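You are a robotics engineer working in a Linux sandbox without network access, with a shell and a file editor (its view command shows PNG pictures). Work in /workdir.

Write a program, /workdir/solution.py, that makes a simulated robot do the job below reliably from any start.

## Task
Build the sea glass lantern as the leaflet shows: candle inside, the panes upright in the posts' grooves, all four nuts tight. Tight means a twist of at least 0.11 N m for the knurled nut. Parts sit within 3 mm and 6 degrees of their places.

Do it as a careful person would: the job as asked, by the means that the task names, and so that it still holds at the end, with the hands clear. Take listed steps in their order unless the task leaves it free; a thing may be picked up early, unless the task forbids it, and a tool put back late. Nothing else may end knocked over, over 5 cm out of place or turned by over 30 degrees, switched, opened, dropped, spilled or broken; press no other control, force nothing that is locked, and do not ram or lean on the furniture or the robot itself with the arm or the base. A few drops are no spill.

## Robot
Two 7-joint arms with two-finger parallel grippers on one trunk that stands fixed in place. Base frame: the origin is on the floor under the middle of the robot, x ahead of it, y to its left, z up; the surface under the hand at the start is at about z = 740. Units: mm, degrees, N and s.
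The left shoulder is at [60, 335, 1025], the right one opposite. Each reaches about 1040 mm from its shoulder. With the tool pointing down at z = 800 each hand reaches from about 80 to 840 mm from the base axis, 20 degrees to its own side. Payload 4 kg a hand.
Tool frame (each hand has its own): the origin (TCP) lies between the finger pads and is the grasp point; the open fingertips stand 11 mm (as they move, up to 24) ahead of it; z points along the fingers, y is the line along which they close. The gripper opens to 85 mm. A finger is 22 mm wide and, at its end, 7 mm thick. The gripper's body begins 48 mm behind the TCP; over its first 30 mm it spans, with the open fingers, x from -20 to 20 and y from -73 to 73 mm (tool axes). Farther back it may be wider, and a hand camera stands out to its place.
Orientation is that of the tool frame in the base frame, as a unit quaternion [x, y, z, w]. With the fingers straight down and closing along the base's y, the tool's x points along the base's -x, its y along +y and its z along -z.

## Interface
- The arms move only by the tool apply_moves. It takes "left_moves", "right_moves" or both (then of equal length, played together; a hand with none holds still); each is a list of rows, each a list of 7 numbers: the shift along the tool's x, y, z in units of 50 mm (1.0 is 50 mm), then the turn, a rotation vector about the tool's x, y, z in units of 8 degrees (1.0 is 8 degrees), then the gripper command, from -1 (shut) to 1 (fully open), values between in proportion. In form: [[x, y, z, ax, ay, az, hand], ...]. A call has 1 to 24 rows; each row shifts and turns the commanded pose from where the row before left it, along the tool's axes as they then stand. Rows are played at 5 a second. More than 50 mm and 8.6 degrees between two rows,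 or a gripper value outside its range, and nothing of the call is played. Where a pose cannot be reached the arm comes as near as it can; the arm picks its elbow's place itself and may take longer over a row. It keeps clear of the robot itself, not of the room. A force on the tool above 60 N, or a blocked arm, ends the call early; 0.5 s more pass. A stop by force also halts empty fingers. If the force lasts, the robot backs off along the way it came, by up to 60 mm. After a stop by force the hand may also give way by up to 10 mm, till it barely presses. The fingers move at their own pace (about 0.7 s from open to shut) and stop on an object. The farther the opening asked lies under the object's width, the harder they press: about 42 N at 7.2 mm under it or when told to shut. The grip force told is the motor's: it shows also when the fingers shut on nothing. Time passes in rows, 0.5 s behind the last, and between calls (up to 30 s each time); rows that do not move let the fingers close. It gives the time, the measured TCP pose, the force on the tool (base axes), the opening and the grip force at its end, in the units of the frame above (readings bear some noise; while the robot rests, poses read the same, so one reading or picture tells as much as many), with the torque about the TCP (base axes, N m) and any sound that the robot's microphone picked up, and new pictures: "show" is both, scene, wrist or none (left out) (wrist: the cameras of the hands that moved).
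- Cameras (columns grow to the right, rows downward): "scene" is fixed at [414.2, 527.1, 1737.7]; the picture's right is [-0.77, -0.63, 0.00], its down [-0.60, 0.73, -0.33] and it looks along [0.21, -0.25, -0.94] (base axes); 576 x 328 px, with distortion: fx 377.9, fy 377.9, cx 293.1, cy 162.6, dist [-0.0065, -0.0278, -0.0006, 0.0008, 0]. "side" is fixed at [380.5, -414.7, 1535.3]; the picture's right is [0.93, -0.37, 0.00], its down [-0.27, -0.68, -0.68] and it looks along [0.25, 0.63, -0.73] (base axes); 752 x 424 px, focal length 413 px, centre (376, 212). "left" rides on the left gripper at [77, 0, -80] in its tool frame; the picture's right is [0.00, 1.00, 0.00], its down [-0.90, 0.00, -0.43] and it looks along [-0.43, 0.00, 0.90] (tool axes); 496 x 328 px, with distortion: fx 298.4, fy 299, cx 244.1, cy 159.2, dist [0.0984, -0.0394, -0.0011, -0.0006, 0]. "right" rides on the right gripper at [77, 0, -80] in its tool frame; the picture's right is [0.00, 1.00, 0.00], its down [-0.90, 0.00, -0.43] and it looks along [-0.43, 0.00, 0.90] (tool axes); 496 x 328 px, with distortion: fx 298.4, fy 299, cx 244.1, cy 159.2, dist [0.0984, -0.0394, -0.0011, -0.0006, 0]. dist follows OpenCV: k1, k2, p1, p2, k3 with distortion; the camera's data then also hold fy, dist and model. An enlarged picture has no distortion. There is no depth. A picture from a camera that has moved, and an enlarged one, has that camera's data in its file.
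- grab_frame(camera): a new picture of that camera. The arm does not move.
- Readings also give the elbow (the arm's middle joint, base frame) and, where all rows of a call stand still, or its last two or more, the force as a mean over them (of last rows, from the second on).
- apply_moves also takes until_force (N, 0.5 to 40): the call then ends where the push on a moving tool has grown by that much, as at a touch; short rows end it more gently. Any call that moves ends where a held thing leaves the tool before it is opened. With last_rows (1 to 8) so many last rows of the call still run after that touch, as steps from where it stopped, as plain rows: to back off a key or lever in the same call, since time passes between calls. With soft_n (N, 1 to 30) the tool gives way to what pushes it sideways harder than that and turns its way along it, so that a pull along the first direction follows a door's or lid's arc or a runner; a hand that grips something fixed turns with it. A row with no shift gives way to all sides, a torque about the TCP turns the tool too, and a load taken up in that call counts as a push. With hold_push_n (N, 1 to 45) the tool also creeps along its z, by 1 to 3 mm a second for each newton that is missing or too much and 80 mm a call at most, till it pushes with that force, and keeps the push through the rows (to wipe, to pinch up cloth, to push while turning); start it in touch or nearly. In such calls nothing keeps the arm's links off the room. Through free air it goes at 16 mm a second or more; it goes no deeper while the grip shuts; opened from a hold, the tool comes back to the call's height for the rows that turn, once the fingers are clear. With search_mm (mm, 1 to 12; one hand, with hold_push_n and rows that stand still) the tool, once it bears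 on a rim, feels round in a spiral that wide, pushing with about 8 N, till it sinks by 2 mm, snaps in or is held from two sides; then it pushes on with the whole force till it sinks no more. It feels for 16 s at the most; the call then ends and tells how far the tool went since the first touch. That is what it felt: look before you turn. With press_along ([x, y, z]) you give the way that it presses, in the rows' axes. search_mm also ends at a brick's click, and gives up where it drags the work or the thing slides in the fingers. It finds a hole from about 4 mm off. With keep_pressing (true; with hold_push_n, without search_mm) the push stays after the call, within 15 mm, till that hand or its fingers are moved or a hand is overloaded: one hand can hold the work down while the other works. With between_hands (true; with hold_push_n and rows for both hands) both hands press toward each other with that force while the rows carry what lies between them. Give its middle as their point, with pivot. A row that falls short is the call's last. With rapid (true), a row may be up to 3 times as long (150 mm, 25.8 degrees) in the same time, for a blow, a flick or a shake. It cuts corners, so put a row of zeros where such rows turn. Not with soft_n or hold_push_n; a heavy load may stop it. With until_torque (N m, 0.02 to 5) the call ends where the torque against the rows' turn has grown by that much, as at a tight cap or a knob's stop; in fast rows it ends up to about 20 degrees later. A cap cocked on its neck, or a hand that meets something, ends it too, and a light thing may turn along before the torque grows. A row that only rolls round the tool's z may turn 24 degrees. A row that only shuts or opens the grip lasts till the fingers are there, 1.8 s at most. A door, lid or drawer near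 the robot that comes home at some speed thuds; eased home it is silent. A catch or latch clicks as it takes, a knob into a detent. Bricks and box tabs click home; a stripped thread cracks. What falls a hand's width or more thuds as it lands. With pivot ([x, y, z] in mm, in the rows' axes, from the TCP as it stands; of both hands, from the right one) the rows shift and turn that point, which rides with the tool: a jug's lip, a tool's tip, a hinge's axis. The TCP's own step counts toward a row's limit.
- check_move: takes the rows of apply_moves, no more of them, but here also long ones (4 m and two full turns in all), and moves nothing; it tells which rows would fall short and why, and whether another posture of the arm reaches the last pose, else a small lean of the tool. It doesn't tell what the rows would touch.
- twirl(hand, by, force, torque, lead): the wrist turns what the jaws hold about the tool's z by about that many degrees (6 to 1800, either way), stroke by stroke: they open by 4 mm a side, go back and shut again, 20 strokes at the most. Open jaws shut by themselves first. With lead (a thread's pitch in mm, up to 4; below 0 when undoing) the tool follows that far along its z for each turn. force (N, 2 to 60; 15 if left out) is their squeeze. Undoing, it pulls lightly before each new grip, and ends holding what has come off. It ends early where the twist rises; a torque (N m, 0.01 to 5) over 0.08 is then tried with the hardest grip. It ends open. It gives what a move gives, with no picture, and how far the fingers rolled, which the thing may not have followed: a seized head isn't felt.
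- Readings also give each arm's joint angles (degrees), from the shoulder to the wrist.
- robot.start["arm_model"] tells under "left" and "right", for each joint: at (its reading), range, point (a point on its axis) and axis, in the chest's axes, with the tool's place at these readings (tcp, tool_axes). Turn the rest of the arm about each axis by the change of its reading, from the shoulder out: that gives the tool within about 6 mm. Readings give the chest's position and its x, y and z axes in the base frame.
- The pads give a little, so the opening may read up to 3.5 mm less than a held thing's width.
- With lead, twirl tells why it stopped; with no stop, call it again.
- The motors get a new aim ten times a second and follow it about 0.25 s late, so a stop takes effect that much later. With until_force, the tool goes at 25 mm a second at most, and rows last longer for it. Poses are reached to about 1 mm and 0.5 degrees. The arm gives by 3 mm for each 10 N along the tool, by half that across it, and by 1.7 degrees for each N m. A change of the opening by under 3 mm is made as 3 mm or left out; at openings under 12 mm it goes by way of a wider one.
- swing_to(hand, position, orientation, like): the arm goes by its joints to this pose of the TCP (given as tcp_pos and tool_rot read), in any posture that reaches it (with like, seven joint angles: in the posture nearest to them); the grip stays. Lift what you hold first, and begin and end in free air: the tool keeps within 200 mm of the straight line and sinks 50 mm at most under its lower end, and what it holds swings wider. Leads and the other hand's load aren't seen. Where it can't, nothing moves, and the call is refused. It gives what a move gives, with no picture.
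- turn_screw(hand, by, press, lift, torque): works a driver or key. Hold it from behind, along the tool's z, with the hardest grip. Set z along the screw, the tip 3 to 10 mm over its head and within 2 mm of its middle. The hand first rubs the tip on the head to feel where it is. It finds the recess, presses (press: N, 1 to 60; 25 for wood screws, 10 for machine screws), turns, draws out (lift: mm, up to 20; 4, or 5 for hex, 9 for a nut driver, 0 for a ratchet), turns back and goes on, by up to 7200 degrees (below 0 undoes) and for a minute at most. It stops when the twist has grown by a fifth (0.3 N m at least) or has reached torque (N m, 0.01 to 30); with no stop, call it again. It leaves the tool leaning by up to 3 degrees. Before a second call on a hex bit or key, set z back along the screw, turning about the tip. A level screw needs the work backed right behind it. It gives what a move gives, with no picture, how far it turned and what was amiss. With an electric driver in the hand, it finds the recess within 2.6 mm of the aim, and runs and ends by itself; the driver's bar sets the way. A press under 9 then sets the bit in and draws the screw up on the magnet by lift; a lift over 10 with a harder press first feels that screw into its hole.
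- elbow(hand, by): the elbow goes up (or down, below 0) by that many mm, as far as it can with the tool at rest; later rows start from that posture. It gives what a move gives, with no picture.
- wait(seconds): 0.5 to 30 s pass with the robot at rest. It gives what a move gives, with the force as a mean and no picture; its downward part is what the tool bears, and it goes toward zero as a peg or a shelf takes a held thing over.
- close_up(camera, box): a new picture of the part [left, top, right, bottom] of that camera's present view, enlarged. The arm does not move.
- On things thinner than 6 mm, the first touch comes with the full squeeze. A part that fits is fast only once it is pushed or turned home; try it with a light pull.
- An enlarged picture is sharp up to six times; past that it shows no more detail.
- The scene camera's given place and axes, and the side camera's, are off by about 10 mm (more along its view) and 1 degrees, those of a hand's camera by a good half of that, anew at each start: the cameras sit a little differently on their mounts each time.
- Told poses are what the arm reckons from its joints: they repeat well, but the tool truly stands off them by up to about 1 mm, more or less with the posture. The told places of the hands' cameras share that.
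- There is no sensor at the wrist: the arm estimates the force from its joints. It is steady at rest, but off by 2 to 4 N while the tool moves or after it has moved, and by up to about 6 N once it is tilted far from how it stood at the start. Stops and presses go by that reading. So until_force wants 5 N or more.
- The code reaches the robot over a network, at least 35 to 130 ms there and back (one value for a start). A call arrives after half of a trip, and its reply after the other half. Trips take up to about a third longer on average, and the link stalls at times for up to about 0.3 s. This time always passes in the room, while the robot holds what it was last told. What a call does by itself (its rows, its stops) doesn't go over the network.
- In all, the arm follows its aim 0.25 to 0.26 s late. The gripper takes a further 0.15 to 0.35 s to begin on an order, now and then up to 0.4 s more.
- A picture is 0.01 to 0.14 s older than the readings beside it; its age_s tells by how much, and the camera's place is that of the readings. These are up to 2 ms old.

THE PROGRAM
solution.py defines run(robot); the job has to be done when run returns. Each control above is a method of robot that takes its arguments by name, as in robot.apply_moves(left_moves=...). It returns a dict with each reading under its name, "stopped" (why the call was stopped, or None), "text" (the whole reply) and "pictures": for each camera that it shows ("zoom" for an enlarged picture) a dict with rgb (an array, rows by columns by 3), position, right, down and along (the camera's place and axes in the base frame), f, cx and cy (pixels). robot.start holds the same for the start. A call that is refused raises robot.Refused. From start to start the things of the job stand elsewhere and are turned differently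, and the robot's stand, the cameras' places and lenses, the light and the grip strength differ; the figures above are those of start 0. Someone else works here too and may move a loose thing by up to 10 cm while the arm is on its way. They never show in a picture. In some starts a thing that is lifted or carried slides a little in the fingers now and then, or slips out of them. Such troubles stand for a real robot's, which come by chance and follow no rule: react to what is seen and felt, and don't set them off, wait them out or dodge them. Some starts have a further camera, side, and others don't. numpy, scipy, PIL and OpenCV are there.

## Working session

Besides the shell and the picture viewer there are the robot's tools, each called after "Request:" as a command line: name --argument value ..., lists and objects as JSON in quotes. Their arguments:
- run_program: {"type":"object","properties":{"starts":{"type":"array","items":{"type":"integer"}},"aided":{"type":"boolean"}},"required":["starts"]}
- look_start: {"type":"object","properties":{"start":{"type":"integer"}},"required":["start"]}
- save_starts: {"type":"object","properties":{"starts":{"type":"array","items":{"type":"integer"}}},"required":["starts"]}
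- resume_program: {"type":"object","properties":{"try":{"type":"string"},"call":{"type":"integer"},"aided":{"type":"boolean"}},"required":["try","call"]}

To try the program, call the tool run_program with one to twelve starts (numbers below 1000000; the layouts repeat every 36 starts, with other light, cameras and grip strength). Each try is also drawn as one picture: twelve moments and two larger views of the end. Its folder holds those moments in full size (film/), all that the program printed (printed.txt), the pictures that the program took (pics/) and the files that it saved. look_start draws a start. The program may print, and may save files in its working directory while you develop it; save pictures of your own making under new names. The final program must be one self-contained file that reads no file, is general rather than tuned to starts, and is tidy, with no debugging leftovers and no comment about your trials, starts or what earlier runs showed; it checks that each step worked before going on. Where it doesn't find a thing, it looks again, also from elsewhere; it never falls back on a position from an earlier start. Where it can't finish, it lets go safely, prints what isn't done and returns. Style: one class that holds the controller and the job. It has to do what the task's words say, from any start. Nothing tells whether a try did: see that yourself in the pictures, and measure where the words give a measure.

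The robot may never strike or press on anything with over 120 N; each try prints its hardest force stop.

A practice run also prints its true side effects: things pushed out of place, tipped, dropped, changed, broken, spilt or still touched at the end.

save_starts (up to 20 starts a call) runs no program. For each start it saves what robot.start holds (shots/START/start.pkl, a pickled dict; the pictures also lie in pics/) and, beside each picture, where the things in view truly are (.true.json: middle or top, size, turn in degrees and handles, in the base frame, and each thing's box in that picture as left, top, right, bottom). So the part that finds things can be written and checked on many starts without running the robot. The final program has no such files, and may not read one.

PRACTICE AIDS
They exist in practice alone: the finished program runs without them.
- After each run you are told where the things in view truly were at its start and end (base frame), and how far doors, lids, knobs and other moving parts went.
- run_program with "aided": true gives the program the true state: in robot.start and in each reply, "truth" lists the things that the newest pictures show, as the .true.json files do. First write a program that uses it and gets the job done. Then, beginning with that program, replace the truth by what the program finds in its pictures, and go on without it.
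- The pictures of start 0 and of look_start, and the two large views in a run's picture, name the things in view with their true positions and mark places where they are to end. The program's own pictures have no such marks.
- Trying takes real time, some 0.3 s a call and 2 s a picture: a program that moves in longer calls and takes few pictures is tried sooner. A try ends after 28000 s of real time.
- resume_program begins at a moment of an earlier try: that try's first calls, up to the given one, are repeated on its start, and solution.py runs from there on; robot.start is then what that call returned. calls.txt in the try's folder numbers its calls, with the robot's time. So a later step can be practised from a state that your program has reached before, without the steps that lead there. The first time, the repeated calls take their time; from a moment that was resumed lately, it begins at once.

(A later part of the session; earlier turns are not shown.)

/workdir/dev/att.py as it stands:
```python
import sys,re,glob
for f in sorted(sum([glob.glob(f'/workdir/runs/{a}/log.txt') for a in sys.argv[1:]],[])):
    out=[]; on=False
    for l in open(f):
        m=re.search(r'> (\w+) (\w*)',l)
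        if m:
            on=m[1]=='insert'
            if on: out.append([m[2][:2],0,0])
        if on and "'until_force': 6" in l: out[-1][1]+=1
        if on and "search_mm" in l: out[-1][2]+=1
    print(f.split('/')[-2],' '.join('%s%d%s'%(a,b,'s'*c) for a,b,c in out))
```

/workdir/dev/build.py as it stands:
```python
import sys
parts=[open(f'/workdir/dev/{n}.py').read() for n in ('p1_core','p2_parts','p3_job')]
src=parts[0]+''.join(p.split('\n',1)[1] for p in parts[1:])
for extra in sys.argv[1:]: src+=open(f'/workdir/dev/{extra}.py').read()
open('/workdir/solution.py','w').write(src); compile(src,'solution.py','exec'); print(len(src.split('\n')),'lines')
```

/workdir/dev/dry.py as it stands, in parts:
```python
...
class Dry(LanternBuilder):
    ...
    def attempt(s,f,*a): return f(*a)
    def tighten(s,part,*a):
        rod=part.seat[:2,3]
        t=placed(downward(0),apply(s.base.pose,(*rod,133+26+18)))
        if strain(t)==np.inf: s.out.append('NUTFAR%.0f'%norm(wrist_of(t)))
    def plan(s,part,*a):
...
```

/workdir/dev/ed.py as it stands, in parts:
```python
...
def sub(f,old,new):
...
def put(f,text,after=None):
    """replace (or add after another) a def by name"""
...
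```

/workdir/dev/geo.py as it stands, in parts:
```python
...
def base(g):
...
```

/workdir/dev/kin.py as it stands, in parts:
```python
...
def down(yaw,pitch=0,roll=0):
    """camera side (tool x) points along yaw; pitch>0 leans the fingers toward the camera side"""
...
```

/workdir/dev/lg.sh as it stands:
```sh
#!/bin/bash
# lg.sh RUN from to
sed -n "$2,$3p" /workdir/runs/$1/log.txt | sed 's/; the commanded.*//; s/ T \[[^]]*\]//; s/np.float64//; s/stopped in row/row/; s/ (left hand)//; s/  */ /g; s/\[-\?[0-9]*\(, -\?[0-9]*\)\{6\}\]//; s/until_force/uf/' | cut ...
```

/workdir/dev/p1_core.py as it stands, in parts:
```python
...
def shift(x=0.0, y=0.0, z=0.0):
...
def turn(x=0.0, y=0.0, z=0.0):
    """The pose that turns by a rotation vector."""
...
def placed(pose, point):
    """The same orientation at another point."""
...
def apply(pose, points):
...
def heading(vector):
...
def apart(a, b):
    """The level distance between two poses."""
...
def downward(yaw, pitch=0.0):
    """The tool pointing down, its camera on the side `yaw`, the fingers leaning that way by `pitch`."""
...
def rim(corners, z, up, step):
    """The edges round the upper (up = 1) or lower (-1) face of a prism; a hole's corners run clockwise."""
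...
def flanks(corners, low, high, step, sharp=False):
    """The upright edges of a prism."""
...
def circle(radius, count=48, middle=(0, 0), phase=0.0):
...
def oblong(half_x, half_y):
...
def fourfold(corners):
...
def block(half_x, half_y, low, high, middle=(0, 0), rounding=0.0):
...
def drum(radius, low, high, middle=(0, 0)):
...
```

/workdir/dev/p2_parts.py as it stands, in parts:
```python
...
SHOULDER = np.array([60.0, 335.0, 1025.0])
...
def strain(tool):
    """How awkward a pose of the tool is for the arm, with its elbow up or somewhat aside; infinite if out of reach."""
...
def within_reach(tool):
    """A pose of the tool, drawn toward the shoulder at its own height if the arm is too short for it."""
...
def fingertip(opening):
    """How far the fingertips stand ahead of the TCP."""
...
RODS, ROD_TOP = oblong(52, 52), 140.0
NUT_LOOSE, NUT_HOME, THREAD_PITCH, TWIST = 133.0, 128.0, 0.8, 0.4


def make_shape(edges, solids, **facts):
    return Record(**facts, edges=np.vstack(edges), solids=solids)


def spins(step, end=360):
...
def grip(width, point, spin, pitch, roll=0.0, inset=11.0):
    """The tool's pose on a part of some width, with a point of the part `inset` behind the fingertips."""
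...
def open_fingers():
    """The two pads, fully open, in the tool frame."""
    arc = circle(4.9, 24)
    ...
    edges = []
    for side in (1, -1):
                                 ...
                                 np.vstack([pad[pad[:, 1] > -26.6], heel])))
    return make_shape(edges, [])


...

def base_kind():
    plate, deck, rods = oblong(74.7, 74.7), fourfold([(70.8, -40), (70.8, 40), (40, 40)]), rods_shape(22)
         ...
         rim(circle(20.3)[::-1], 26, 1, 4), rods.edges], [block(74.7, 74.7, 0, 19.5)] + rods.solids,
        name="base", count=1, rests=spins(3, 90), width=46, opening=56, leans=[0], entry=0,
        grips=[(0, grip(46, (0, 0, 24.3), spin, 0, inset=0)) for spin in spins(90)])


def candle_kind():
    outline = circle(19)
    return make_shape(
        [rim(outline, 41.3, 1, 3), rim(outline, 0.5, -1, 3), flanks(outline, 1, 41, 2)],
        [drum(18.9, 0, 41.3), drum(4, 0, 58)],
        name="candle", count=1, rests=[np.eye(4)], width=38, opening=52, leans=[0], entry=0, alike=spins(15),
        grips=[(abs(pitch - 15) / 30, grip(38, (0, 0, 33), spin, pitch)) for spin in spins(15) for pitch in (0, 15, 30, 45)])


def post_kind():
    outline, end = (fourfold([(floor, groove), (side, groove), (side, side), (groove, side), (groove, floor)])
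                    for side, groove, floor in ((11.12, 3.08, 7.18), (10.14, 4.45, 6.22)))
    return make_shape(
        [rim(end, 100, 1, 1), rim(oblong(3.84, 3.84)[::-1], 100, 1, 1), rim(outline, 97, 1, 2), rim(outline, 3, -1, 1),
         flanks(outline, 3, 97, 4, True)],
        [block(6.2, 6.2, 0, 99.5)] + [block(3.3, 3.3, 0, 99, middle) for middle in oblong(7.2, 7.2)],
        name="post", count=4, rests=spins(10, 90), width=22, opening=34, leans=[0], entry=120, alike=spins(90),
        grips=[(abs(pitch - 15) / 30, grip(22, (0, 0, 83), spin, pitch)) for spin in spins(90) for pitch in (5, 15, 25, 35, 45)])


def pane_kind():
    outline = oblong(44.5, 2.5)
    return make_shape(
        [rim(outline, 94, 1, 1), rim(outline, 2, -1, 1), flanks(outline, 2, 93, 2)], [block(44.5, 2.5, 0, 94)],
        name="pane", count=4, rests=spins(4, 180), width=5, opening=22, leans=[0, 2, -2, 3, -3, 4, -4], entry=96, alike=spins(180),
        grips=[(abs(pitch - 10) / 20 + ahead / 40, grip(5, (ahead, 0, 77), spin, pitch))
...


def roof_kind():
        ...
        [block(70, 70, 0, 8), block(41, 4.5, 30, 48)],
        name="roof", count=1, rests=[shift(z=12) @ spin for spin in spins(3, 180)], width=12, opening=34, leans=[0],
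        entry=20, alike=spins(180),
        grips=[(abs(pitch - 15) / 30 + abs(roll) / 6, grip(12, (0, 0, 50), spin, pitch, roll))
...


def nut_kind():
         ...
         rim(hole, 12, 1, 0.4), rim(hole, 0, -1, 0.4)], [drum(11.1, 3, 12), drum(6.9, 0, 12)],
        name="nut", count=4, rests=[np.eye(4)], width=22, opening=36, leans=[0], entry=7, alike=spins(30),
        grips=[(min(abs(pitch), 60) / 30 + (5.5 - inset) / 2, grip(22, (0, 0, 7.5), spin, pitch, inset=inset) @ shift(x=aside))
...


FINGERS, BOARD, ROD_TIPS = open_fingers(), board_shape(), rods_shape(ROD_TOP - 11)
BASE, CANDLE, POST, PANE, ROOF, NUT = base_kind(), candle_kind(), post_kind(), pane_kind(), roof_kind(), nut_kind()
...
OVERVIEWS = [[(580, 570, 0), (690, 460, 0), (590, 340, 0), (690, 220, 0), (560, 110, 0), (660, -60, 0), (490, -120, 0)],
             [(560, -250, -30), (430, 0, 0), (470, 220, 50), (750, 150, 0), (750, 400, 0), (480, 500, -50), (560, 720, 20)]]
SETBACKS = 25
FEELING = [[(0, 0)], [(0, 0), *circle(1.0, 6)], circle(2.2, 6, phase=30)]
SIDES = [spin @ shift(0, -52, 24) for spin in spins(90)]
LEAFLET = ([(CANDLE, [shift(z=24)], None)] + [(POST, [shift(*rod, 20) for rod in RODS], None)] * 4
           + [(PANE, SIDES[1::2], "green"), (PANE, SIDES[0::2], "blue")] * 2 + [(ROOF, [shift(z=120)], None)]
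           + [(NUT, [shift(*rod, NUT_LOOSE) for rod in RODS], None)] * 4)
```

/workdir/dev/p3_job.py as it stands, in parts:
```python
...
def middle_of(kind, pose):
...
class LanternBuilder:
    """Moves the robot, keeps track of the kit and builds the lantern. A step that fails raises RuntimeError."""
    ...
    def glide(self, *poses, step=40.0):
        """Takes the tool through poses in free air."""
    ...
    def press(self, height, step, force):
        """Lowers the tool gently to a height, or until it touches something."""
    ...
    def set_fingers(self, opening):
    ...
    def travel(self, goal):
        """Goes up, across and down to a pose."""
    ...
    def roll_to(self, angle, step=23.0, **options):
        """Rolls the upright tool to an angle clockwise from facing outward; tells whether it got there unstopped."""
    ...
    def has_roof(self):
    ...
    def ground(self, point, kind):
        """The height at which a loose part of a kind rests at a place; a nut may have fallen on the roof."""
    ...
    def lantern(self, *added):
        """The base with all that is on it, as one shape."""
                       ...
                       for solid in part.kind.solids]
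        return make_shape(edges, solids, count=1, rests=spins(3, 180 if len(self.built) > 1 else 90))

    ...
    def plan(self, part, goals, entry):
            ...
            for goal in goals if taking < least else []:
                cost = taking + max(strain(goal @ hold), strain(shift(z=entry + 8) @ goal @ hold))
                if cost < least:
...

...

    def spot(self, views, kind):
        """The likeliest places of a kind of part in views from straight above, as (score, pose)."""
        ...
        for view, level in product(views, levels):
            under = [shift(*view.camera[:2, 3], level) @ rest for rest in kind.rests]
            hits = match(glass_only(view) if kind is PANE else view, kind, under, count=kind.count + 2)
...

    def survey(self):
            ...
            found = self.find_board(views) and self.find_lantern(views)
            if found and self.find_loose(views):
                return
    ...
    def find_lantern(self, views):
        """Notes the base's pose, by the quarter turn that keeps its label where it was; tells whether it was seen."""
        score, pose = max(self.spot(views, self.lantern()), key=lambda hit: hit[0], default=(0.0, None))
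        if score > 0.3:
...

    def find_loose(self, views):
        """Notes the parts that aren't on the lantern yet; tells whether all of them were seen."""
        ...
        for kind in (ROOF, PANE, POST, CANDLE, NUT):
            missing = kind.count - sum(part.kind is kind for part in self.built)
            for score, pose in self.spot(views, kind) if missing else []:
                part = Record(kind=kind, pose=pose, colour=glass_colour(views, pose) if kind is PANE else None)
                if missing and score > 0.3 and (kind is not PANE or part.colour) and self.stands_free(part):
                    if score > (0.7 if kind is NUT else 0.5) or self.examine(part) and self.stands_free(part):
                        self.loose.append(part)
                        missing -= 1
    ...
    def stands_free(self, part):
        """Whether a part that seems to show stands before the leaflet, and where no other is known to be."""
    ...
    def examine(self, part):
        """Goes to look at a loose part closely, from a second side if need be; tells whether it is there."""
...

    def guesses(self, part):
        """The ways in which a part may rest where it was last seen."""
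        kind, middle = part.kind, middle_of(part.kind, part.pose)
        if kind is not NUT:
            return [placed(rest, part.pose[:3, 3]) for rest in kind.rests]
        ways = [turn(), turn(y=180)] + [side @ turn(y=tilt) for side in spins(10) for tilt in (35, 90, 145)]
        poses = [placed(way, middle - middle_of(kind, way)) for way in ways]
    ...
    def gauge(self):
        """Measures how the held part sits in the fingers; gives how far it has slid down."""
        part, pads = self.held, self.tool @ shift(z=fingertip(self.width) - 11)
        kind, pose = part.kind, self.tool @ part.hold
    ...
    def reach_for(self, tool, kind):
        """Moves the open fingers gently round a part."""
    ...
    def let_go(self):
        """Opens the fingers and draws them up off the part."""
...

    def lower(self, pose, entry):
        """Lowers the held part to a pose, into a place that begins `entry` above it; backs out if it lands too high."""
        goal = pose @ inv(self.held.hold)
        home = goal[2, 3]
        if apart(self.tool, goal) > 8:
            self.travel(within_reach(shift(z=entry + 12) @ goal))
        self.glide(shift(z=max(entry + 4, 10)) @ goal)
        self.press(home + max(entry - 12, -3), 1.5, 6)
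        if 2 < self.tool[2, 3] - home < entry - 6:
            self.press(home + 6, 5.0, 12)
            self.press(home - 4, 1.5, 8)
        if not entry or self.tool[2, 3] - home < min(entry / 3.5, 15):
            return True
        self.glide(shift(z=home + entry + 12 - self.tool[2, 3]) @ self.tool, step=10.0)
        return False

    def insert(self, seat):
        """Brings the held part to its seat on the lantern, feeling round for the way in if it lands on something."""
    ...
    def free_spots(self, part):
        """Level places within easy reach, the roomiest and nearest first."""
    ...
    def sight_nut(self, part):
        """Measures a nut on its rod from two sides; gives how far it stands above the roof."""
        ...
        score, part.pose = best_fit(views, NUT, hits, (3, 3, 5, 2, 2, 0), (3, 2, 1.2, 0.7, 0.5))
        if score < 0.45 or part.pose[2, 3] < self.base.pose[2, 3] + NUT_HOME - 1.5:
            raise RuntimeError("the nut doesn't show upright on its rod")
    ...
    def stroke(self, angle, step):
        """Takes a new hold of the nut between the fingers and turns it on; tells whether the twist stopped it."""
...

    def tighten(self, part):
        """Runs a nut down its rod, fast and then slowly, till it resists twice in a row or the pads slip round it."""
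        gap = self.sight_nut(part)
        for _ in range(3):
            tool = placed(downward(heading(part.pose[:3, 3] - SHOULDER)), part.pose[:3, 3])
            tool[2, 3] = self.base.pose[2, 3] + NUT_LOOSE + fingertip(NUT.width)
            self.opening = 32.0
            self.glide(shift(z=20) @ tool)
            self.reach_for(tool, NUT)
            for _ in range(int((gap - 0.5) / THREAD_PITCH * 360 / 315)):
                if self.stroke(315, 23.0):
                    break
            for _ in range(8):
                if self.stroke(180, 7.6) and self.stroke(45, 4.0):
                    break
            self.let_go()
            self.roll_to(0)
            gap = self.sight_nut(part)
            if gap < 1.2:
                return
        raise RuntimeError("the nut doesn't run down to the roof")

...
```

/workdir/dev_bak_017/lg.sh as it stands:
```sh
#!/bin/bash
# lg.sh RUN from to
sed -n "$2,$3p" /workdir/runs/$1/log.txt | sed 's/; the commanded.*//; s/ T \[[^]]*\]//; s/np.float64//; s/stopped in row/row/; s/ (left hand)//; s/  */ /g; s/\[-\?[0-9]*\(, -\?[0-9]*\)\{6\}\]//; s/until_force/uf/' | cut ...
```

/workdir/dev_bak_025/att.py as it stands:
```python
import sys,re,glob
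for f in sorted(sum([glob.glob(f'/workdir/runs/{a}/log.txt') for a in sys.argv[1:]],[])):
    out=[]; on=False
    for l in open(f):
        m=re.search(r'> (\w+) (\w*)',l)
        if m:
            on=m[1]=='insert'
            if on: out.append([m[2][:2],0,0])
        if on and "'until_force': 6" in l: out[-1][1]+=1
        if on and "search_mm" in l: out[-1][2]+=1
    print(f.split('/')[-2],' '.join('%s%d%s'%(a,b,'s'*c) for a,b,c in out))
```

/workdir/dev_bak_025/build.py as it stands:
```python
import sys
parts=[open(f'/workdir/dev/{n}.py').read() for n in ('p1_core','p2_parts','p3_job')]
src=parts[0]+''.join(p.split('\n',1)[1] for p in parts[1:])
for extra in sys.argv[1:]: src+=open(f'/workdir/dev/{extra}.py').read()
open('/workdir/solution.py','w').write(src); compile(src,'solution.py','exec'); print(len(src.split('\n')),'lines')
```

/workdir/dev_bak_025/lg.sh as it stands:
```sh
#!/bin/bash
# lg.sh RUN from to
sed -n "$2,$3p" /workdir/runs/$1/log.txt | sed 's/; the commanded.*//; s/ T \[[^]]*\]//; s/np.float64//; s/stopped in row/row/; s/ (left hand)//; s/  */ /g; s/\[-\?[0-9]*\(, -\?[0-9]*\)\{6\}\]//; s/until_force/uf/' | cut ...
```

```bash
cd /workdir; python3 dev/sl.py '026_*' | cut -c1-260; python3 dev/att.py '026_*' | cut -c1-200;  n=$(grep -n "insert the pane doesn" runs/026_start102/log.txt | head -1 | cut -d: -f1); m=$(head -$n runs/026_start102/log.txt | grep -n "= plan" | tail -1 | cut -d: -f1); dev/lg.sh 026_start102 $m $((n+16)) 150 | grep -v "apply [0-9]* \[" | sed 's/apply//; s/ w .*row/ row/'
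```

```text
026_start100  ca:0,0 po:0,0 po:0,0 po:0,0 po:0,0 pa:0,0 pa:0,0 pa:0,0 pa:0,0 ro:-1,0 nu(.0): nu(1.3):0,0 nu(2.8):0,1 nu(2.8):0,0 nu(2.5):0,0,
026_start102  ca:0,0 po:0,0 po:0,2 po:0,1 po:0,-1 pa:12,14,15,20,r,r,r pa:0,1 pa:0,1 pa:0,0 pa:0,0 ro:0,8 nu(.0): nu(2.3):1,0,0 nu(1.1):0,0 nu(2.8):0,0,0 nu(3.2):LOST@36 nu(1.1):0,0,
026_start104  ca:0,0 po:0,0 po:0,1 po:1,0 po:0,0 pa:0,0 pa:1,0 pa:0,1 pa:0,0 ro:0,1 nu(2.5):0,1 nu(1.3):0,0 nu(2.8):0,0 nu(2.8):0,0,
026_start107  ca:0,0 po:0,-1 po:0,0 po:0,0 po:0,0 pa:0,1 pa:0,0 pa:0,0 pa:0,0 ro:0,2 nu(2.5):0,1 nu(1.3):LOST@35 nu(1.3):1,0,0 nu(2.5):0,0,0 nu(1.3):0,r,
026_start110  ca:0,0 po:0,0 po:0,0 po:0,0 po:0,0 pa:1,0 pa:0,0 pa:0,0 pa:0,0 ro:0,1 nu(.0): nu(2.8):0,0 nu(1.1):0,0,0 nu(1.1):0,0 nu(2.8):0,0,
026_start111  ca:0,0 po:0,0 po:0,0 po:1,0 po:0,0 pa:0,0 pa:0,0 pa:LOST@36 pa:0,1 pa:6,8 ro:0,1 nu(1.3):0,0 nu(2.4):0,1 nu(2.8):0,0 nu(1.3):0,1,0,
026_start112  ca:0,1 po:0,0 po:0,0 po:0,0 po:0,0 pa:0,0 pa:0,0 pa:0,0 pa:0,0 ro:0,0 nu(1.1):0,0 nu(2.6):1,0 nu(1.8):0,0 nu(1.1):0,0,
026_start60  ca:-1,1 po:0,0 po:-1,0 po:0,LOST@163 po:0,0 po:0,0 pa:0,0 pa:0,0 pa:0,4 pa:0,0 ro:0,0 nu(2.9):0,0,0 nu(2.5):0,0 nu(1.2):0,0,0 nu(1.2):0 nu(1.2):0 nu(1.2):1,r,
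026_start100 ca1 po1 po1 po1 po1 pa1 pa1 pa1 pa1 ro1 nu1 nu1 nu1 nu1
026_start102 ca1 po1 po1 po1 po1 pa14 pa1 pa1 pa1 pa1 ro1 nu4 nu1 nu2 nu1
026_start104 ca1 po1 po1 po1 po1 pa1 pa1 pa1 pa1 ro1 nu1 nu1 nu1 nu1
026_start107 ca1 po1 po1 po1 po1 pa1 pa1 pa1 pa1 ro1 nu1 nu6 nu5 nu1
026_start110 ca1 po1 po1 po1 po1 pa1 pa1 pa1 pa1 ro1 nu1 nu2 nu1 nu1
026_start111 ca1 po1 po1 po1 po1 pa1 pa1 pa1 pa1 ro1 nu1 nu1 nu1 nu2
026_start112 ca1 po1 po1 po1 po1 pa1 pa1 pa1 pa1 ro1 nu1 nu1 nu1 nu1
026_start60 ca1 po1 po1 po0 po1 po1 pa1 pa1 pa1 pa1 ro1 nu3 nu1 nu2 nu1
 218.8 = plan ('2.9', 'pick', '[750.97 539.7 841.51] y94.4 t160.0', 'place', '[603.3 348.25 865.85] y-3.3 t160.0', 'lean', (0.0))
 218.8 > take pane rt304
 222.7 = sight pane v [64] 0.95 [748.34 543.99 751.87] y90.1 t1.7 TRUE [751.0, 544.0] 752.0 -90.0 0
 226.1 .149  8 {'uf': 8} [750.8 539.3 840.9] F [0.4, 1.1, 2.7] w 22.1 0.1  
 229.2 = gauge pane v [65] 0.97 [748.69 539.9 782.86] y90.0 t3.1 TRUE [750.0, 544.0] 775.0 -90.0 2
 229.2 = slid pane [-3.11 0.14 3.48] [ 0.01 -2.08 0.2 ] foot [-5.73 0.04 2.49]
 229.2 > insert pane rt313
 234.4 = gauge pane v [67] 0.96 [579.53 419.38 912.87] y-3.2 t1.7 TRUE [584.0, 419.0] 906.0 177.0 2
 234.4 = slid pane [-1.29 -0.05 2.69] [-0.01 -1.6 0. ] foot [-3.37 -0.04 1.77]
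 234.4 = sight_lantern ? v [68] 0.61 [604.62 295.72 752.25] y86.8 t0.0 TRUE [606.0, 296.0] 752.0 87.0 0
 234.4 = sight_lantern ? v [69, 70] 0.93 [604.49 296.09 752.56] y86.8 t0.0 TRUE [606.0, 296.0] 752.0 87.0 0
 234.4 = moved [-0.42 0.02 0.32] 0.06 True
 240.0 .161  11 {'uf': 6} [602.9 348.3 970.7] F [-0.5, 0.3, 1.8] row 6: TOUCH
 242.9 = gauge pane v [72] 0.96 [580.85 420.08 914.2 ] y-3.3 t0.4 TRUE [585.0, 419.0] 907.0 177.0 4
 242.9 = slid pane [-0.36 -0.04 0.9 ] [-0.01 -0.52 0.02] foot [-1.06 -0.04 0.57]
 242.9 = sight_lantern ? v [73] 0.61 [605.37 296.5 752.57] y86.5 t0.0 TRUE [606.0, 296.0] 752.0 87.0 0
 242.9 = sight_lantern ? v [74, 75] 0.94 [605.24 296.66 752.75] y86.5 t0.0 TRUE [606.0, 296.0] 752.0 87.0 0
 242.9 = moved [0.76 0.58 0.19] -0.27 True
 248.6 .171  11 {'uf': 6} [604.8 348.9 971.5] F [-0.5, 1.0, -1.0] row 6: TOUCH
 252.8 .174  11 {'uf': 6} [604.9 349.1 970.2] F [-0.2, 1.2, 2.0] row 7: TOUCH
 257.0 .177  11 {'uf': 6} [604.6 350.1 970.1] F [-0.2, 1.3, 3.0] row 7: TOUCH
 261.5 .180  11 {'uf': 6} [604.1 349.7 970. ] F [0.2, 0.7, 0.8] row 8: TOUCH
 265.6 .183  11 {'uf': 6} [603.2 349.2 969.2] F [0.3, 0.6, 0.1] row 7: TOUCH
 269.4 .186  11 {'uf': 6} [603.8 348. 974. ] F [0.7, -0.4, 1.4] row 5: TOUCH
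 272.8 .189  11 {'uf': 6} [604.4 347.9 974.3] F [-0.2, 0.3, 1.2] row 4: TOUCH
 275.6 = gauge pane v [77] 0.96 [579.69 420.62 912.82] y-3.5 t1.3 TRUE [586.0, 420.0] 904.0 177.0 5
 275.6 = slid pane [-1.45 0. 2.14] [-0. -1.22 0.02] foot [-3.09 -0. 1.35]
 275.6 = sight_lantern ? v [78] 0.59 [606.68 297.48 752.73] y85.4 t0.0 TRUE [608.0, 297.0] 752.0 85.0 0
 275.6 = sight_lantern ? v [79, 80] 0.94 [606.49 297.73 752.57] y85.3 t0.0 TRUE [608.0, 297.0] 752.0 85.0 0
 275.6 = moved [ 1.25 1.06 -0.18] -1.17 True
 281.0 .199  11 {'uf': 6} [608.5 350.1 978.2] F [-2.7, 1.5, 2.6] row 5: TOUCH
 284.9 .202  15 {'uf': 6} [609.2 352. 981.8] F [-3.3, 0.0, 3.7] row 6: TOUCH
 288.3 .205  16 {'uf': 6} [607.2 350.4 983.4] F [-1.0, 0.1, 1.0] row 4: TOUCH
 291.8 .208  15 {'uf': 6} [605.1 349.6 982.5] F [-0.2, 1.1, 1.1] row 4: TOUCH
 295.4 .211  15 {'uf': 6} [606.6 348.8 983. ] F [-3.7, 2.5, 2.9] row 5: TOUCH
 300.1 .214  12 {'uf': 6} [609.3 348.9 968.5] F [-1.1, -0.5, 0.7] row 10: TOUCH
 301.3 !! insert the pane doesn't go into its place
 301.3 !! mount_part the pane doesn't go into its place
 301.3 > empty_hand pane rt404
 301.3 > set_down pane rt404
 310.0 .218  11 {'uf': 6} [751.8 540.2 868. ] F [0.6, 0.6, 2.6] row 11: TOUCH
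 311.2 = gauge pane v [81] 0.78 [747.52 541.46 756.24] y90.5 t1.8 TRUE [751.0, 563.0] 769.0 -91.0 26
 311.2 = slid pane [-0.01 0.04 -0.92] [-0.01 0.57 0.08] foot [ 0.78 0. -0.53]
 315.9 .222  11 {'uf': 6} [751.3 540.6 868.2] F [1.1, 1.0, 1.1] row 11: TOUCH
 320.9 .225  11 {'uf': 6} [752.7 540. 868.2] F [2.0, 1.6, 3.2] row 11: TOUCH
```

```bash
cd /workdir; python3 dev/fv.py 026_start102 3 496 65r 65 77r
```

```text
(no output)
```

View /workdir/tmp/a.png

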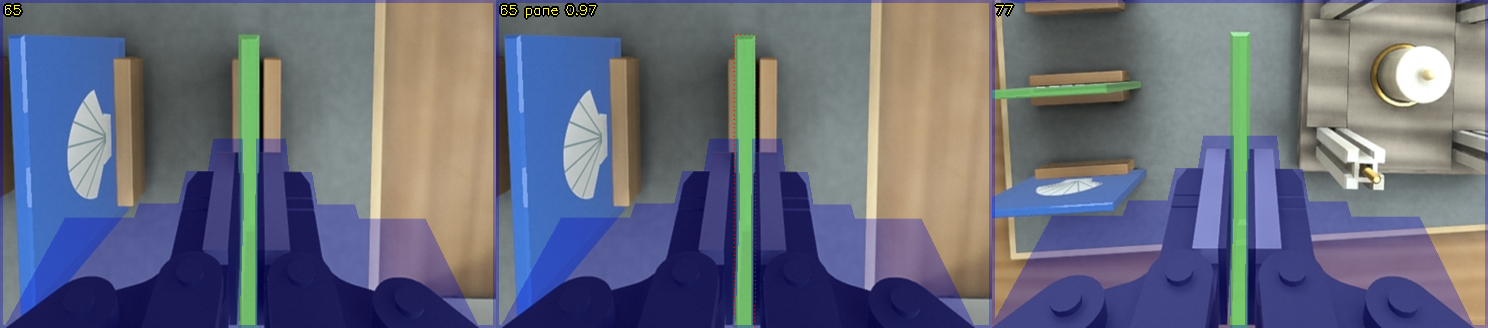

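```bash
cd /workdir; cat > dev/pg.py <<'EOF'
import sys,glob,re,numpy as np
num=lambda s:[float(x) for x in re.findall(r'-?\d+\.?\d*(?:e-?\d+)?',s)]
kind=sys.argv[2]
for d in sorted(glob.glob('/workdir/runs/'+sys.argv[1])):
    out=[]
    for l in open(d+'/log.txt'):
        if '= plan' in l and 'pick' in l: pitch=180-float(re.search(r" t(\S+)'",l).group(1))
        if '> take '+kind in l: out.append('|p%.0f'%pitch)
        m=re.search(r'= gauge %s v \[\d+\] \S+ (\[.*?\]) y(\S+) t(\S+) TRUE (.*)'%kind,l)
        if m:
            p,T=num(m.group(1)),num(m.group(4)); a=np.radians(float(m.group(2)))
            out.append('%.0f,%.0f,t%.0f/%.0f'%((p[0]-T[0])*np.cos(a)+(p[1]-T[1])*np.sin(a),p[2]-T[2],float(m.group(3)),T[4]))
    if out: print(d[-12:].replace('start',''),' '.join(out).replace('-0','0'))
EOF
python3 dev/pg.py '02[56]_*' pane
```

```text
025_100 |p20 0,1,t0/1 0,2,t0/0 |p10 -2,-13,t1/0 |p10 1,0,t0/0 0,2,t0/1 |p10 0,2,t0/0 0,2,t1/1 |p10 0,2,t0/0 0,2,t0/0
025_101 |p20 2,2,t2/1 0,2,t0/1 |p10 1,1,t1/1 1,1,t0/0 |p10 1,5,t0/0 0,3,t0/1 |p2 0,1,t1/1 -1,-7,t1/0
025_102 |p20 1,1,t2/1 0,1,t0/1 |p10 0,0,t0/0 0,1,t0/0 |p10 0,1,t0/0 -1,1,t0/0 |p10 0,1,t0/0 0,-18,t3/2
025_103 |p10 1,3,t3/3 1,2,t0/1 |p10 0,0,t1/1 0,2,t0/0 |p10 0,-1,t1/1 0,1,t0/0 |p10 0,0,t1/1 -1,1,t0/0
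025_104 |p10 0,1,t2/2 1,1,t1/0 |p10 0,1,t2/1 0,1,t0/0 |p10 0,0,t2/1 0,1,t0/0 |p10 0,3,t2/1 0,3,t1/1
/025_42 |p10 -1,2,t2/1 0,2,t1/0 |p10 -1,2,t0/0 1,2,t0/0 |p10 -1,1,t0/0 0,2,t0/0 |p10 -1,0,t2/1 1,2,t0/0
/025_60 |p10 0,4,t2/2 0,2,t0/0 |p10 0,0,t2/1 -1,2,t0/1 |p10 0,0,t2/1 0,1,t0/1 |p10 0,1,t2/1 0,2,t0/1
/025_94 |p10 1,1,t1/2 0,4,t1/1 |p10 |p10 1,3,t1/0 1,3,t0/0 |p10 0,0,t0/0 0,5,t1/1 |p10 1,0,t1/1 0,1,t2/1
026_100 |p20 0,2,t0/1 1,3,t0/0 |p10 1,1,t0/0 1,2,t1/0 |p10 1,2,t0/0 0,2,t0/0 |p10 0,2,t1/1 -1,1,t0/0
026_102 |p20 -4,8,t3/2 -4,7,t2/2 -4,7,t0/4 -6,9,t1/5 -22,-13,t2/26 -17,19,t2/25 -17,22,t2/24 |p20 0,1,t1/0 0,1,t0/1 |p10 0,1,t0/0 0,1,t0/0 |p10 -1,0,t0/0 0,1,t0/0 |p2 0,1,t0/1 1,1,t0/1
026_104 |p10 0,0,t2/1 0,1,t1/0 |p10 0,3,t2/1 1,2,t1/1 |p10 0,0,t0/0 0,2,t0/0 |p10 0,3,t2/2 0,2,t0/0
026_107 |p12 -1,1,t4/5 0,1,t0/0 |p10 0,0,t0/0 0,2,t0/0 |p10 0,0,t0/0 1,0,t0/0 |p10 0,0,t0/0 0,1,t0/0
026_110 |p12 -1,3,t5/5 0,2,t1/0 |p10 0,1,t1/1 0,2,t1/0 |p10 0,2,t0/0 0,2,t0/1 |p10 0,0,t0/0 1,1,t0/0
026_111 |p11 -1,3,t4/4 0,-5,t0/0 |p10 0,3,t2/1 1,4,t1/1 |p10 |p10 -1,3,t0/0 0,3,t0/0 |p10 -2,-4,t1/1 -1,-2,t0/0
026_112 |p12 0,3,t5/5 -1,-7,t1/0 |p10 0,3,t1/1 0,2,t0/0 |p10 0,3,t0/0 0,2,t0/0 |p10 0,2,t1/1 0,2,t0/0
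/026_60 |p10 0,4,t2/2 0,2,t0/0 |p10 0,1,t2/2 -1,2,t0/0 |p10 0,1,t0/0 0,2,t1/0 |p10 0,1,t2/1 -1,2,t0/1
```

```bash
cd /workdir; n=$(grep -n "insert the post has left" runs/026_start60/log.txt | head -1 | cut -d: -f1); dev/lg.sh 026_start60 $((n-7)) $((n+1)) 170; grep "loose post" runs/026_start60/log.txt | sed -n 5,9p; for d in runs/026_*; do grep -A9 "> take pane" $d/log.txt | grep "slid" | sed 's/.*slid pane//; s/foot.*//' ; done | tr -d '[]' | python3 -c "
import sys,numpy as np; a=np.loadtxt(sys.stdin); print(len(a), np.median(a,0).round(2), a.std(0).round(2), np.abs(a).max(0))"
```

```text
 157.1 .103 apply 8 {'uf': 8} [607.1 409.9 847.5] F [2.3, 1.4, -0.2] w 34.0 0.1  
 158.3 .104 apply 1 [607.1 410. 847.5] F [2.3, 0.4, 1.2] w 22.1 34.1  
 160.1 .105 apply 6 [608. 410.4 883.7] F [-0.3, 1.2, -2.2] w 22.1 33.4  
 160.1 = gauge post v [47] 0.75 [611.03 410.03 788.56] y89.9 t0.3 TRUE [611.0, 410.0] 788.0 -90.0 0
 160.1 = slid post [-0.19 -0. -0.56] [-0.25 -0.01 -0.06] foot [-0.21 0.37 -0.57]
 160.1 > insert post rt249
 162.6 .108 apply 13 [ 610.3 277.8 1010.1] F [0.8, -1.4, 0.5] w 0.0 25.8  heard: thud | row 9: the held thing left the tool
 162.6 !! insert the post has left the fingers
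 162.6 !! mount_part the post has left the fingers
 181.1 = loose post None [612.83 333.72 752.  ] y2.7 t0.0
 181.1 = loose post None [540.89 409.62 752.  ] y0.8 t0.0
33 [ 0.23  0.01 -1.3   0.01  0.    0.01] [0.81 0.14 2.28 0.13 0.39 0.19] [3.11 0.5  9.4  0.3  2.08 0.44]
```

```bash
cd /workdir/dev; python3 - <<'EOF'
from ed import *
put(B,'''
def make_shape(edges, solids, **facts):
    return Record(**facts, edges=np.vstack(edges), solids=solids)
''')
put(B,'''
def make_kind(edges, solids, rests, falls=(), leans=(0,), **facts):
    """A kind of part. `rests` are its usual poses on the ground, and `falls` the ways it may be turned after a fall.

    `width` is what the fingers grip and `opening` how wide they come; `grips` pairs how awkward each is with the tool's
    pose; `leans` are the angles by which the fingers may tip it; its way in begins `entry` above its seat; and
    `alike` are the turns that leave it the same.
    """
    kind = make_shape(edges, solids, rests=rests, leans=leans, **facts)
    poses = [way @ shift(z=-solids[0][2]) for way in falls]
    kind.falls = [shift(z=-apply(pose, kind.edges[:, :3])[:, 2].min()) @ pose for pose in poses]
    return kind
''','make_shape')
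s=open('p2_parts.py').read()
a=s.index('def base_kind'); b=s.index('FINGERS, BOARD, ROD_TIPS')
s=s[:a]+s[a:b].replace('return make_shape(','return make_kind(').replace(' leans=[0],','')+s[b:]
open('p2_parts.py','w').write(s)
put(B,'''
def candle_kind():
    outline = circle(19)
    return make_kind(
        [rim(outline, 41.3, 1, 3), rim(outline, 0.5, -1, 3), flanks(outline, 1, 41, 2)],
        [drum(18.9, 0, 41.3), drum(4, 0, 58)],
        rests=[turn()], falls=[side @ turn(y=90) for side in spins(10)],
        name="candle", count=1, width=38, opening=52, entry=0, alike=spins(15),
        grips=[(abs(pitch - 15) / 30, grip(38, (0, 0, 33), spin, pitch))
               for spin, pitch in product(spins(15), (0, 15, 30, 45, 60, -30, -45, -60))])
''')
put(B,'''
def post_kind():
    outline, end = (fourfold([(floor, groove), (side, groove), (side, side), (groove, side), (groove, floor)])
                    for side, groove, floor in ((11.12, 3.08, 7.18), (10.14, 4.45, 6.22)))
    slants = [*product([83], (5, 15, 25, 35, 45), [11]), *product((83, 55, 30), (52, 65, -30, -45, -60), [6])]
    return make_kind(
        [rim(end, 100, 1, 1), rim(oblong(3.84, 3.84)[::-1], 100, 1, 1), rim(outline, 97, 1, 2), rim(outline, 3, -1, 1),
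         flanks(outline, 3, 97, 4, True)],
        [block(6.2, 6.2, 0, 99.5)] + [block(3.3, 3.3, 0, 99, middle) for middle in oblong(7.2, 7.2)],
        rests=spins(10, 90), falls=[turn(z=angle) @ turn(y=-90) for angle in range(-90, 90, 3)],
        name="post", count=4, width=22, opening=34, entry=120, alike=spins(90),
        grips=[(abs(pitch - 15) / 30 + (83 - height) / 20 + 11 - inset, grip(22, (0, 0, height), spin, pitch, 0, inset))
               for spin, (height, pitch, inset) in product(spins(90), slants)])
''')
sub(B,'''        name="roof", count=1, rests=[shift(z=12) @ spin for spin in spins(3, 180)], width=12, opening=34,
        entry=20, alike=spins(180),''','''        rests=[shift(z=12) @ spin for spin in spins(3, 180)], falls=spins(3, 180),
        name="roof", count=1, width=12, opening=34, entry=20, alike=spins(180),''')
sub(B,'''        name="nut", count=4, rests=[np.eye(4)], width=22,''','''        rests=[turn()], falls=[turn(y=180)] + [side @ turn(y=tilt) for side, tilt in product(spins(10), (35, 90, 145))],
        name="nut", count=4, width=22,''')
put(C,'''
    def guesses(self, part):
        """The ways in which a part may rest where it was last seen."""
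        kind, middle = part.kind, middle_of(part.kind, part.pose)
        return shift(*middle[:2], self.ground(middle, kind)) @ (kind.rests + kind.falls)
''')
sub(C,"    def spot(self, views, kind):","    def spot(self, views, kind, rests):")
sub(C,"under = [shift(*view.camera[:2, 3], level) @ rest for rest in kind.rests]","under = shift(*view.camera[:2, 3], level) @ rests")
sub(C,'''        score, pose = max(self.spot(views, self.lantern()), key''','''        rests = spins(3, 180 if len(self.built) > 1 else 90)
        score, pose = max(self.spot(views, self.lantern(), rests), key''')
sub(C,"return make_shape(edges, solids, count=1, rests=spins(3, 180 if len(self.built) > 1 else 90))","return make_shape(edges, solids, count=1)")
sub(C,"def find_loose(self, views):","def find_loose(self, views, fallen):")
sub(C,"self.spot(views, kind) if missing","self.spot(views, kind, kind.rests + kind.falls * fallen) if missing")
sub(C,"self.find_loose(views):","self.find_loose(views, fallen=stations is not OVERVIEWS[0]):")
EOF
python3 fv.py 026_start104 3 496 4r 5r 6r 7r 8r 9r; grep -n "def lower" -A38 p3_job.py | tail -24
```

```text
546-
547-    def insert(self, seat):
548-        """Brings the held part to its seat on the lantern, feeling round for the way in if it lands on something."""
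549-        part, entry = self.held, self.held.kind.entry
550-        for offsets in FEELING:
551-            self.travel(self.lookout(shift(z=entry) @ self.base.pose @ seat @ inv(part.hold), seat))
552-            self.gauge()
553-            if not self.sight_lantern(seat):
554-                raise RuntimeError("the lantern isn't where it was")
555-            if any(self.lower(shift(*offset) @ self.base.pose @ seat, entry) for offset in offsets):
556-                break
557-        else:
558-            raise RuntimeError(f"the {part.kind.name} doesn't go into its place")
559-        if part.kind is ROOF:
560-            self.follow([shift(*offset, -1.5) @ self.tool for offset in [*circle(1.2, 8), (0, 0)]], 5.0)
561-        self.let_go()
562-
563-    def set_down(self, pose):
564-        """Puts the held part down on the table, on the board or into its holder."""
565-        part = self.held
566-        entry = HOLDER_HEIGHT if part.kind is PANE else 0
567-        for offsets in FEELING:
568-            if any(self.lower(shift(*offset) @ pose, entry) for offset in offsets):
569-                break
```

```bash
cd /workdir; grep -h "candle v" runs/026_start104/log.txt | cut -c1-60; python3 dev/fv.py 026_start104 3 496 $(grep -h "candle v" runs/026_start104/log.txt | sed 's/.* v \[\([0-9]*\)\].*/\1/' | head -3)
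```

```text
  65.7   = sight candle v [18] 0.95 [748.91 190.44 752.  ] y
  69.5   = sight candle v [19] 0.90 [748.66 190.17 752.  ] y
  76.3   = gauge candle v [20] 0.83 [748.82 190.09 787.58] y
  79.3   = gauge candle v [22] 0.86 [617.23 188.83 913.13] y
```

View /workdir/tmp/a.png

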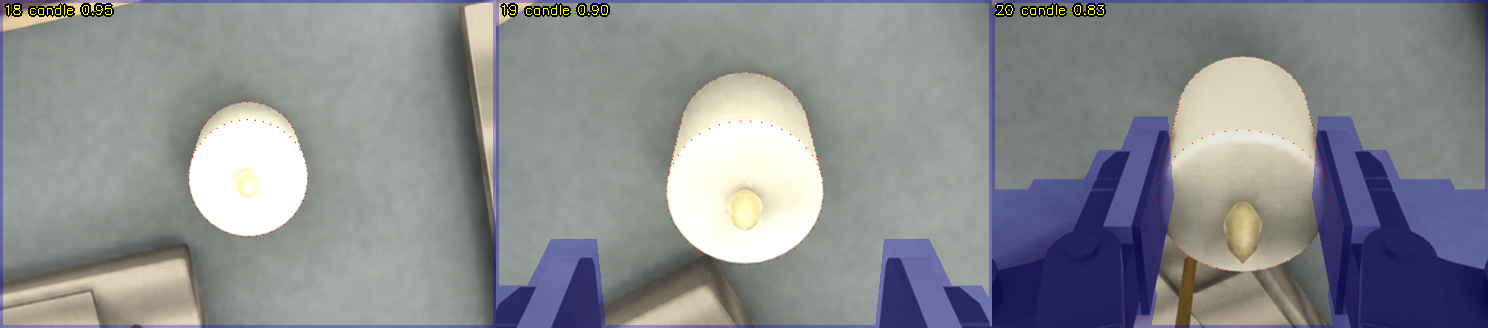

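```bash
cd /workdir/dev; python3 - <<'EOF'
from ed import *
sub(B,"flanks(outline, 1, 41, 2)],","flanks(outline, 1, 41, 2), flanks(circle(3.5), 47, 53, 0.6)],")
sub(B,"FEELING = [[(0, 0)], [(0, 0), *circle(1.0, 6)], circle(2.2, 6, phase=30)]\n","")
sub(B,"0.8, 0.4\n","0.8, 0.4\nFEELING = [[(0, 0)], [(0, 0), *circle(1.0, 6)], circle(2.2, 6, phase=30)]\n")
put(B,'''
def make_kind(edges, solids, rests, falls=(), leans=(0,), feeling=FEELING, **facts):
    """A kind of part. `rests` are its usual poses on the ground, and `falls` the ways it may be turned after a fall.

    `width` is what the fingers grip and `opening` how wide they come; `grips` pairs how awkward each is with the tool's
    pose; `leans` are the angles by which the fingers may tip it; `slack` is how far it may slide in them unseen.
    Its way in begins `entry` above its seat, and is felt for in the rounds of `feeling`; `alike` are the turns that
    leave it the same.
    """
    kind = make_shape(edges, solids, rests=rests, leans=leans, feeling=feeling, **facts)
    poses = [way @ shift(z=-solids[0][2]) for way in falls]
    kind.falls = [shift(z=-apply(pose, kind.edges[:, :3])[:, 2].min()) @ pose for pose in poses]
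    return kind
''')
sub(B,"opening=56, entry=0,","opening=56, entry=0, slack=0,")
sub(B,"opening=52, entry=0,","opening=52, entry=0, slack=8,")
sub(B,"entry=120,","entry=120, slack=10,")
sub(B,"entry=96,","entry=96, slack=19, feeling=FEELING[:1] * 2,")
sub(B,"entry=20,","entry=20, slack=6,")
sub(B,"entry=7,","entry=7, slack=2,")
sub(C,"strain(shift(z=entry + 8) @ goal @ hold)","strain(shift(z=entry + kind.slack + 4) @ goal @ hold)")
put(C,'''
    def lower(self, pose, entry):
        """Lowers the held part to a pose, into a place that begins `entry` above it; backs out if it lands too high."""
        goal, slack = pose @ inv(self.held.hold), self.held.kind.slack
        home, clear = goal[2, 3], entry + slack
        if apart(self.tool, goal) > 8:
            self.travel(within_reach(shift(z=clear + 10) @ goal))
        self.glide(shift(z=clear + 2) @ goal)
        self.press(home + max(entry - 12, -3), 1.5, 6)
        if 2 < self.tool[2, 3] - home < entry - 6:
            self.press(min(home + slack, self.tool[2, 3]), 5.0, 12)
            self.press(home - 4, 1.5, 8)
        if not entry or self.tool[2, 3] - home < slack:
            return True
        self.glide(shift(z=home + clear + 10 - self.tool[2, 3]) @ self.tool, step=10.0)
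        return False
''')
sub(C,'''        for offsets in FEELING:
            self.travel(self.lookout''','''        for offsets in part.kind.feeling:
            self.travel(self.lookout''')
sub(C,'''gives how far it has slid down."""
''','''gives how far it has slid down. A pane shows only edge-on."""
        if self.held.kind is PANE:
            return 0.0
''')
sub(C,'''                    if score > (0.7 if kind is NUT else 0.5) or self.examine(part) and self.stands_free(part):
''','''                    if score > sure or self.examine(part) and self.stands_free(part):
''')
sub(C,'''            missing = kind.count - sum(part.kind is kind for part in self.built)
''','''            missing = kind.count - sum(part.kind is kind for part in self.built)
            sure = 1.0 if kind is LEAFLET[len(self.built)][0] else 0.7 if kind is NUT else 0.5
''')
put(C,'''
    def tighten(self, part):
        """Runs a nut down its rod, fast and then slowly, till it resists twice in a row or the pads slip round it."""
        gap = self.sight_nut(part)
        for strokes in (8, 5, 8, 5):
            tool = placed(downward(heading(part.pose[:3, 3] - SHOULDER)), part.pose[:3, 3])
            tool[2, 3] = self.base.pose[2, 3] + NUT_LOOSE + fingertip(NUT.width)
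            self.opening = 32.0
            self.glide(shift(z=20) @ tool)
            self.reach_for(tool, NUT)
            for _ in range(int((min(gap, 4.6) - 0.5) / THREAD_PITCH * 360 / 315)):
                if self.stroke(315, 23.0):
                    break
            resists = any(self.stroke(180, 7.6) and self.stroke(45, 4.0) for _ in range(strokes))
            self.let_go()
            self.roll_to(0)
            before, gap = gap, self.sight_nut(part)
            if resists and gap < 1.2 or before - gap < 0.5 and gap < 2.2:
                return
        raise RuntimeError("the nut doesn't run down to the roof")
''')
sub(C,"NUT_HOME - 1.5:","NUT_HOME - 2:")
EOF
cat > x_drop.py <<'EOF'

_tk = LanternBuilder.take
_left = dict(candle=1, post=1, nut=1)
def _take(self, part, plan):
    _tk(self, part, plan)
    k = part.kind
    if _left.get(k.name) and (k is not NUT or self.has_roof()):
        _left[k.name] -= 1
        if k is NUT:
            self.travel(self.base.pose @ shift(15, 45, 140) @ placed(inv(self.base.pose) @ plan.goal, (0, 0, 0)) @ inv(part.hold))
        else:
            spot = self.free_spots(part)[3]
            self.travel(spot @ shift(z=30) @ turn(z=heading(part.pose[:3, 0]) * 77 + self.base.pose[0, 3] * 9) @ turn(y=55 if k is CANDLE else 25) @ placed(part.pose, (0, 0, 0)) @ inv(part.hold)
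                        if k is POST else spot @ shift(z=60) @ downward(20, 65))
        self.held = None; self.set_fingers(70); self.glide(shift(z=40) @ self.tool)
        raise RuntimeError('test drop of ' + k.name)
LanternBuilder.take = _take
EOF
sed -i 's/    def tighten(s,part,\*a):/    def square_posts(s): pass\n    def tighten(s,part,*a):/' dry.py; (python3 dry.py 0 2 12 | cut -c1-200 &  python3 dry.py 28 35 26 | cut -c1-200; wait); python3 build.py hooks x_notight x_drop
```

```text
28 d32>608 ba0/0 ca3/15 po1/15 po1/15 po1/15 po1/15 pa2/10 pa1/10 pa0/10 pa1/10 ro2/17 nu1/0 nu5/15 nu3/15 nu1/0 380s 8s
35 d0>594 ca2/15 po1/15 po2/15 po1/15 po2/5 pa5/20L4 pa2/10 pa0/10 pa1/10 ro5/20 nu4/30 nu2/0 nu1/0 nu9/50 392s 7s
26 d0>616 ca1/0 po1/15 po1/15 po1/15 po1/15 pa5/20L4 pa1/10 pa0/10 pa1/10 ro5/20 nu8/42 nu1/0 nu1/0 nu3/0 373s 5s
0 d0>535 ca2/15 po1/15 po2/15 po1/15 po2/5 pa3/10 pa0/10 pa1/10 pa0/10 ro2/17 nu3/15 nu1/0 nu1/0 nu1/0 380s 10s
2 d56>605 ba0/0 ca2/15 po1/15 po2/5 po2/15 po1/15 pa6/20L4 pa1/10 pa1/10 pa0/10 ro4/28 nu3/15 nu1/0 nu1/0 nu2/0 383s 8s
12 d72>607 nu0/0 ba0/0 ca7/15 po1/15 po1/15 po1/15 po1/15 pa6/20L4 pa1/10 pa2/10 pa0/10 ro4/28 nu1/0 nu1/0 nu1/0 nu2/0 402s 8s
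1426 lines
```

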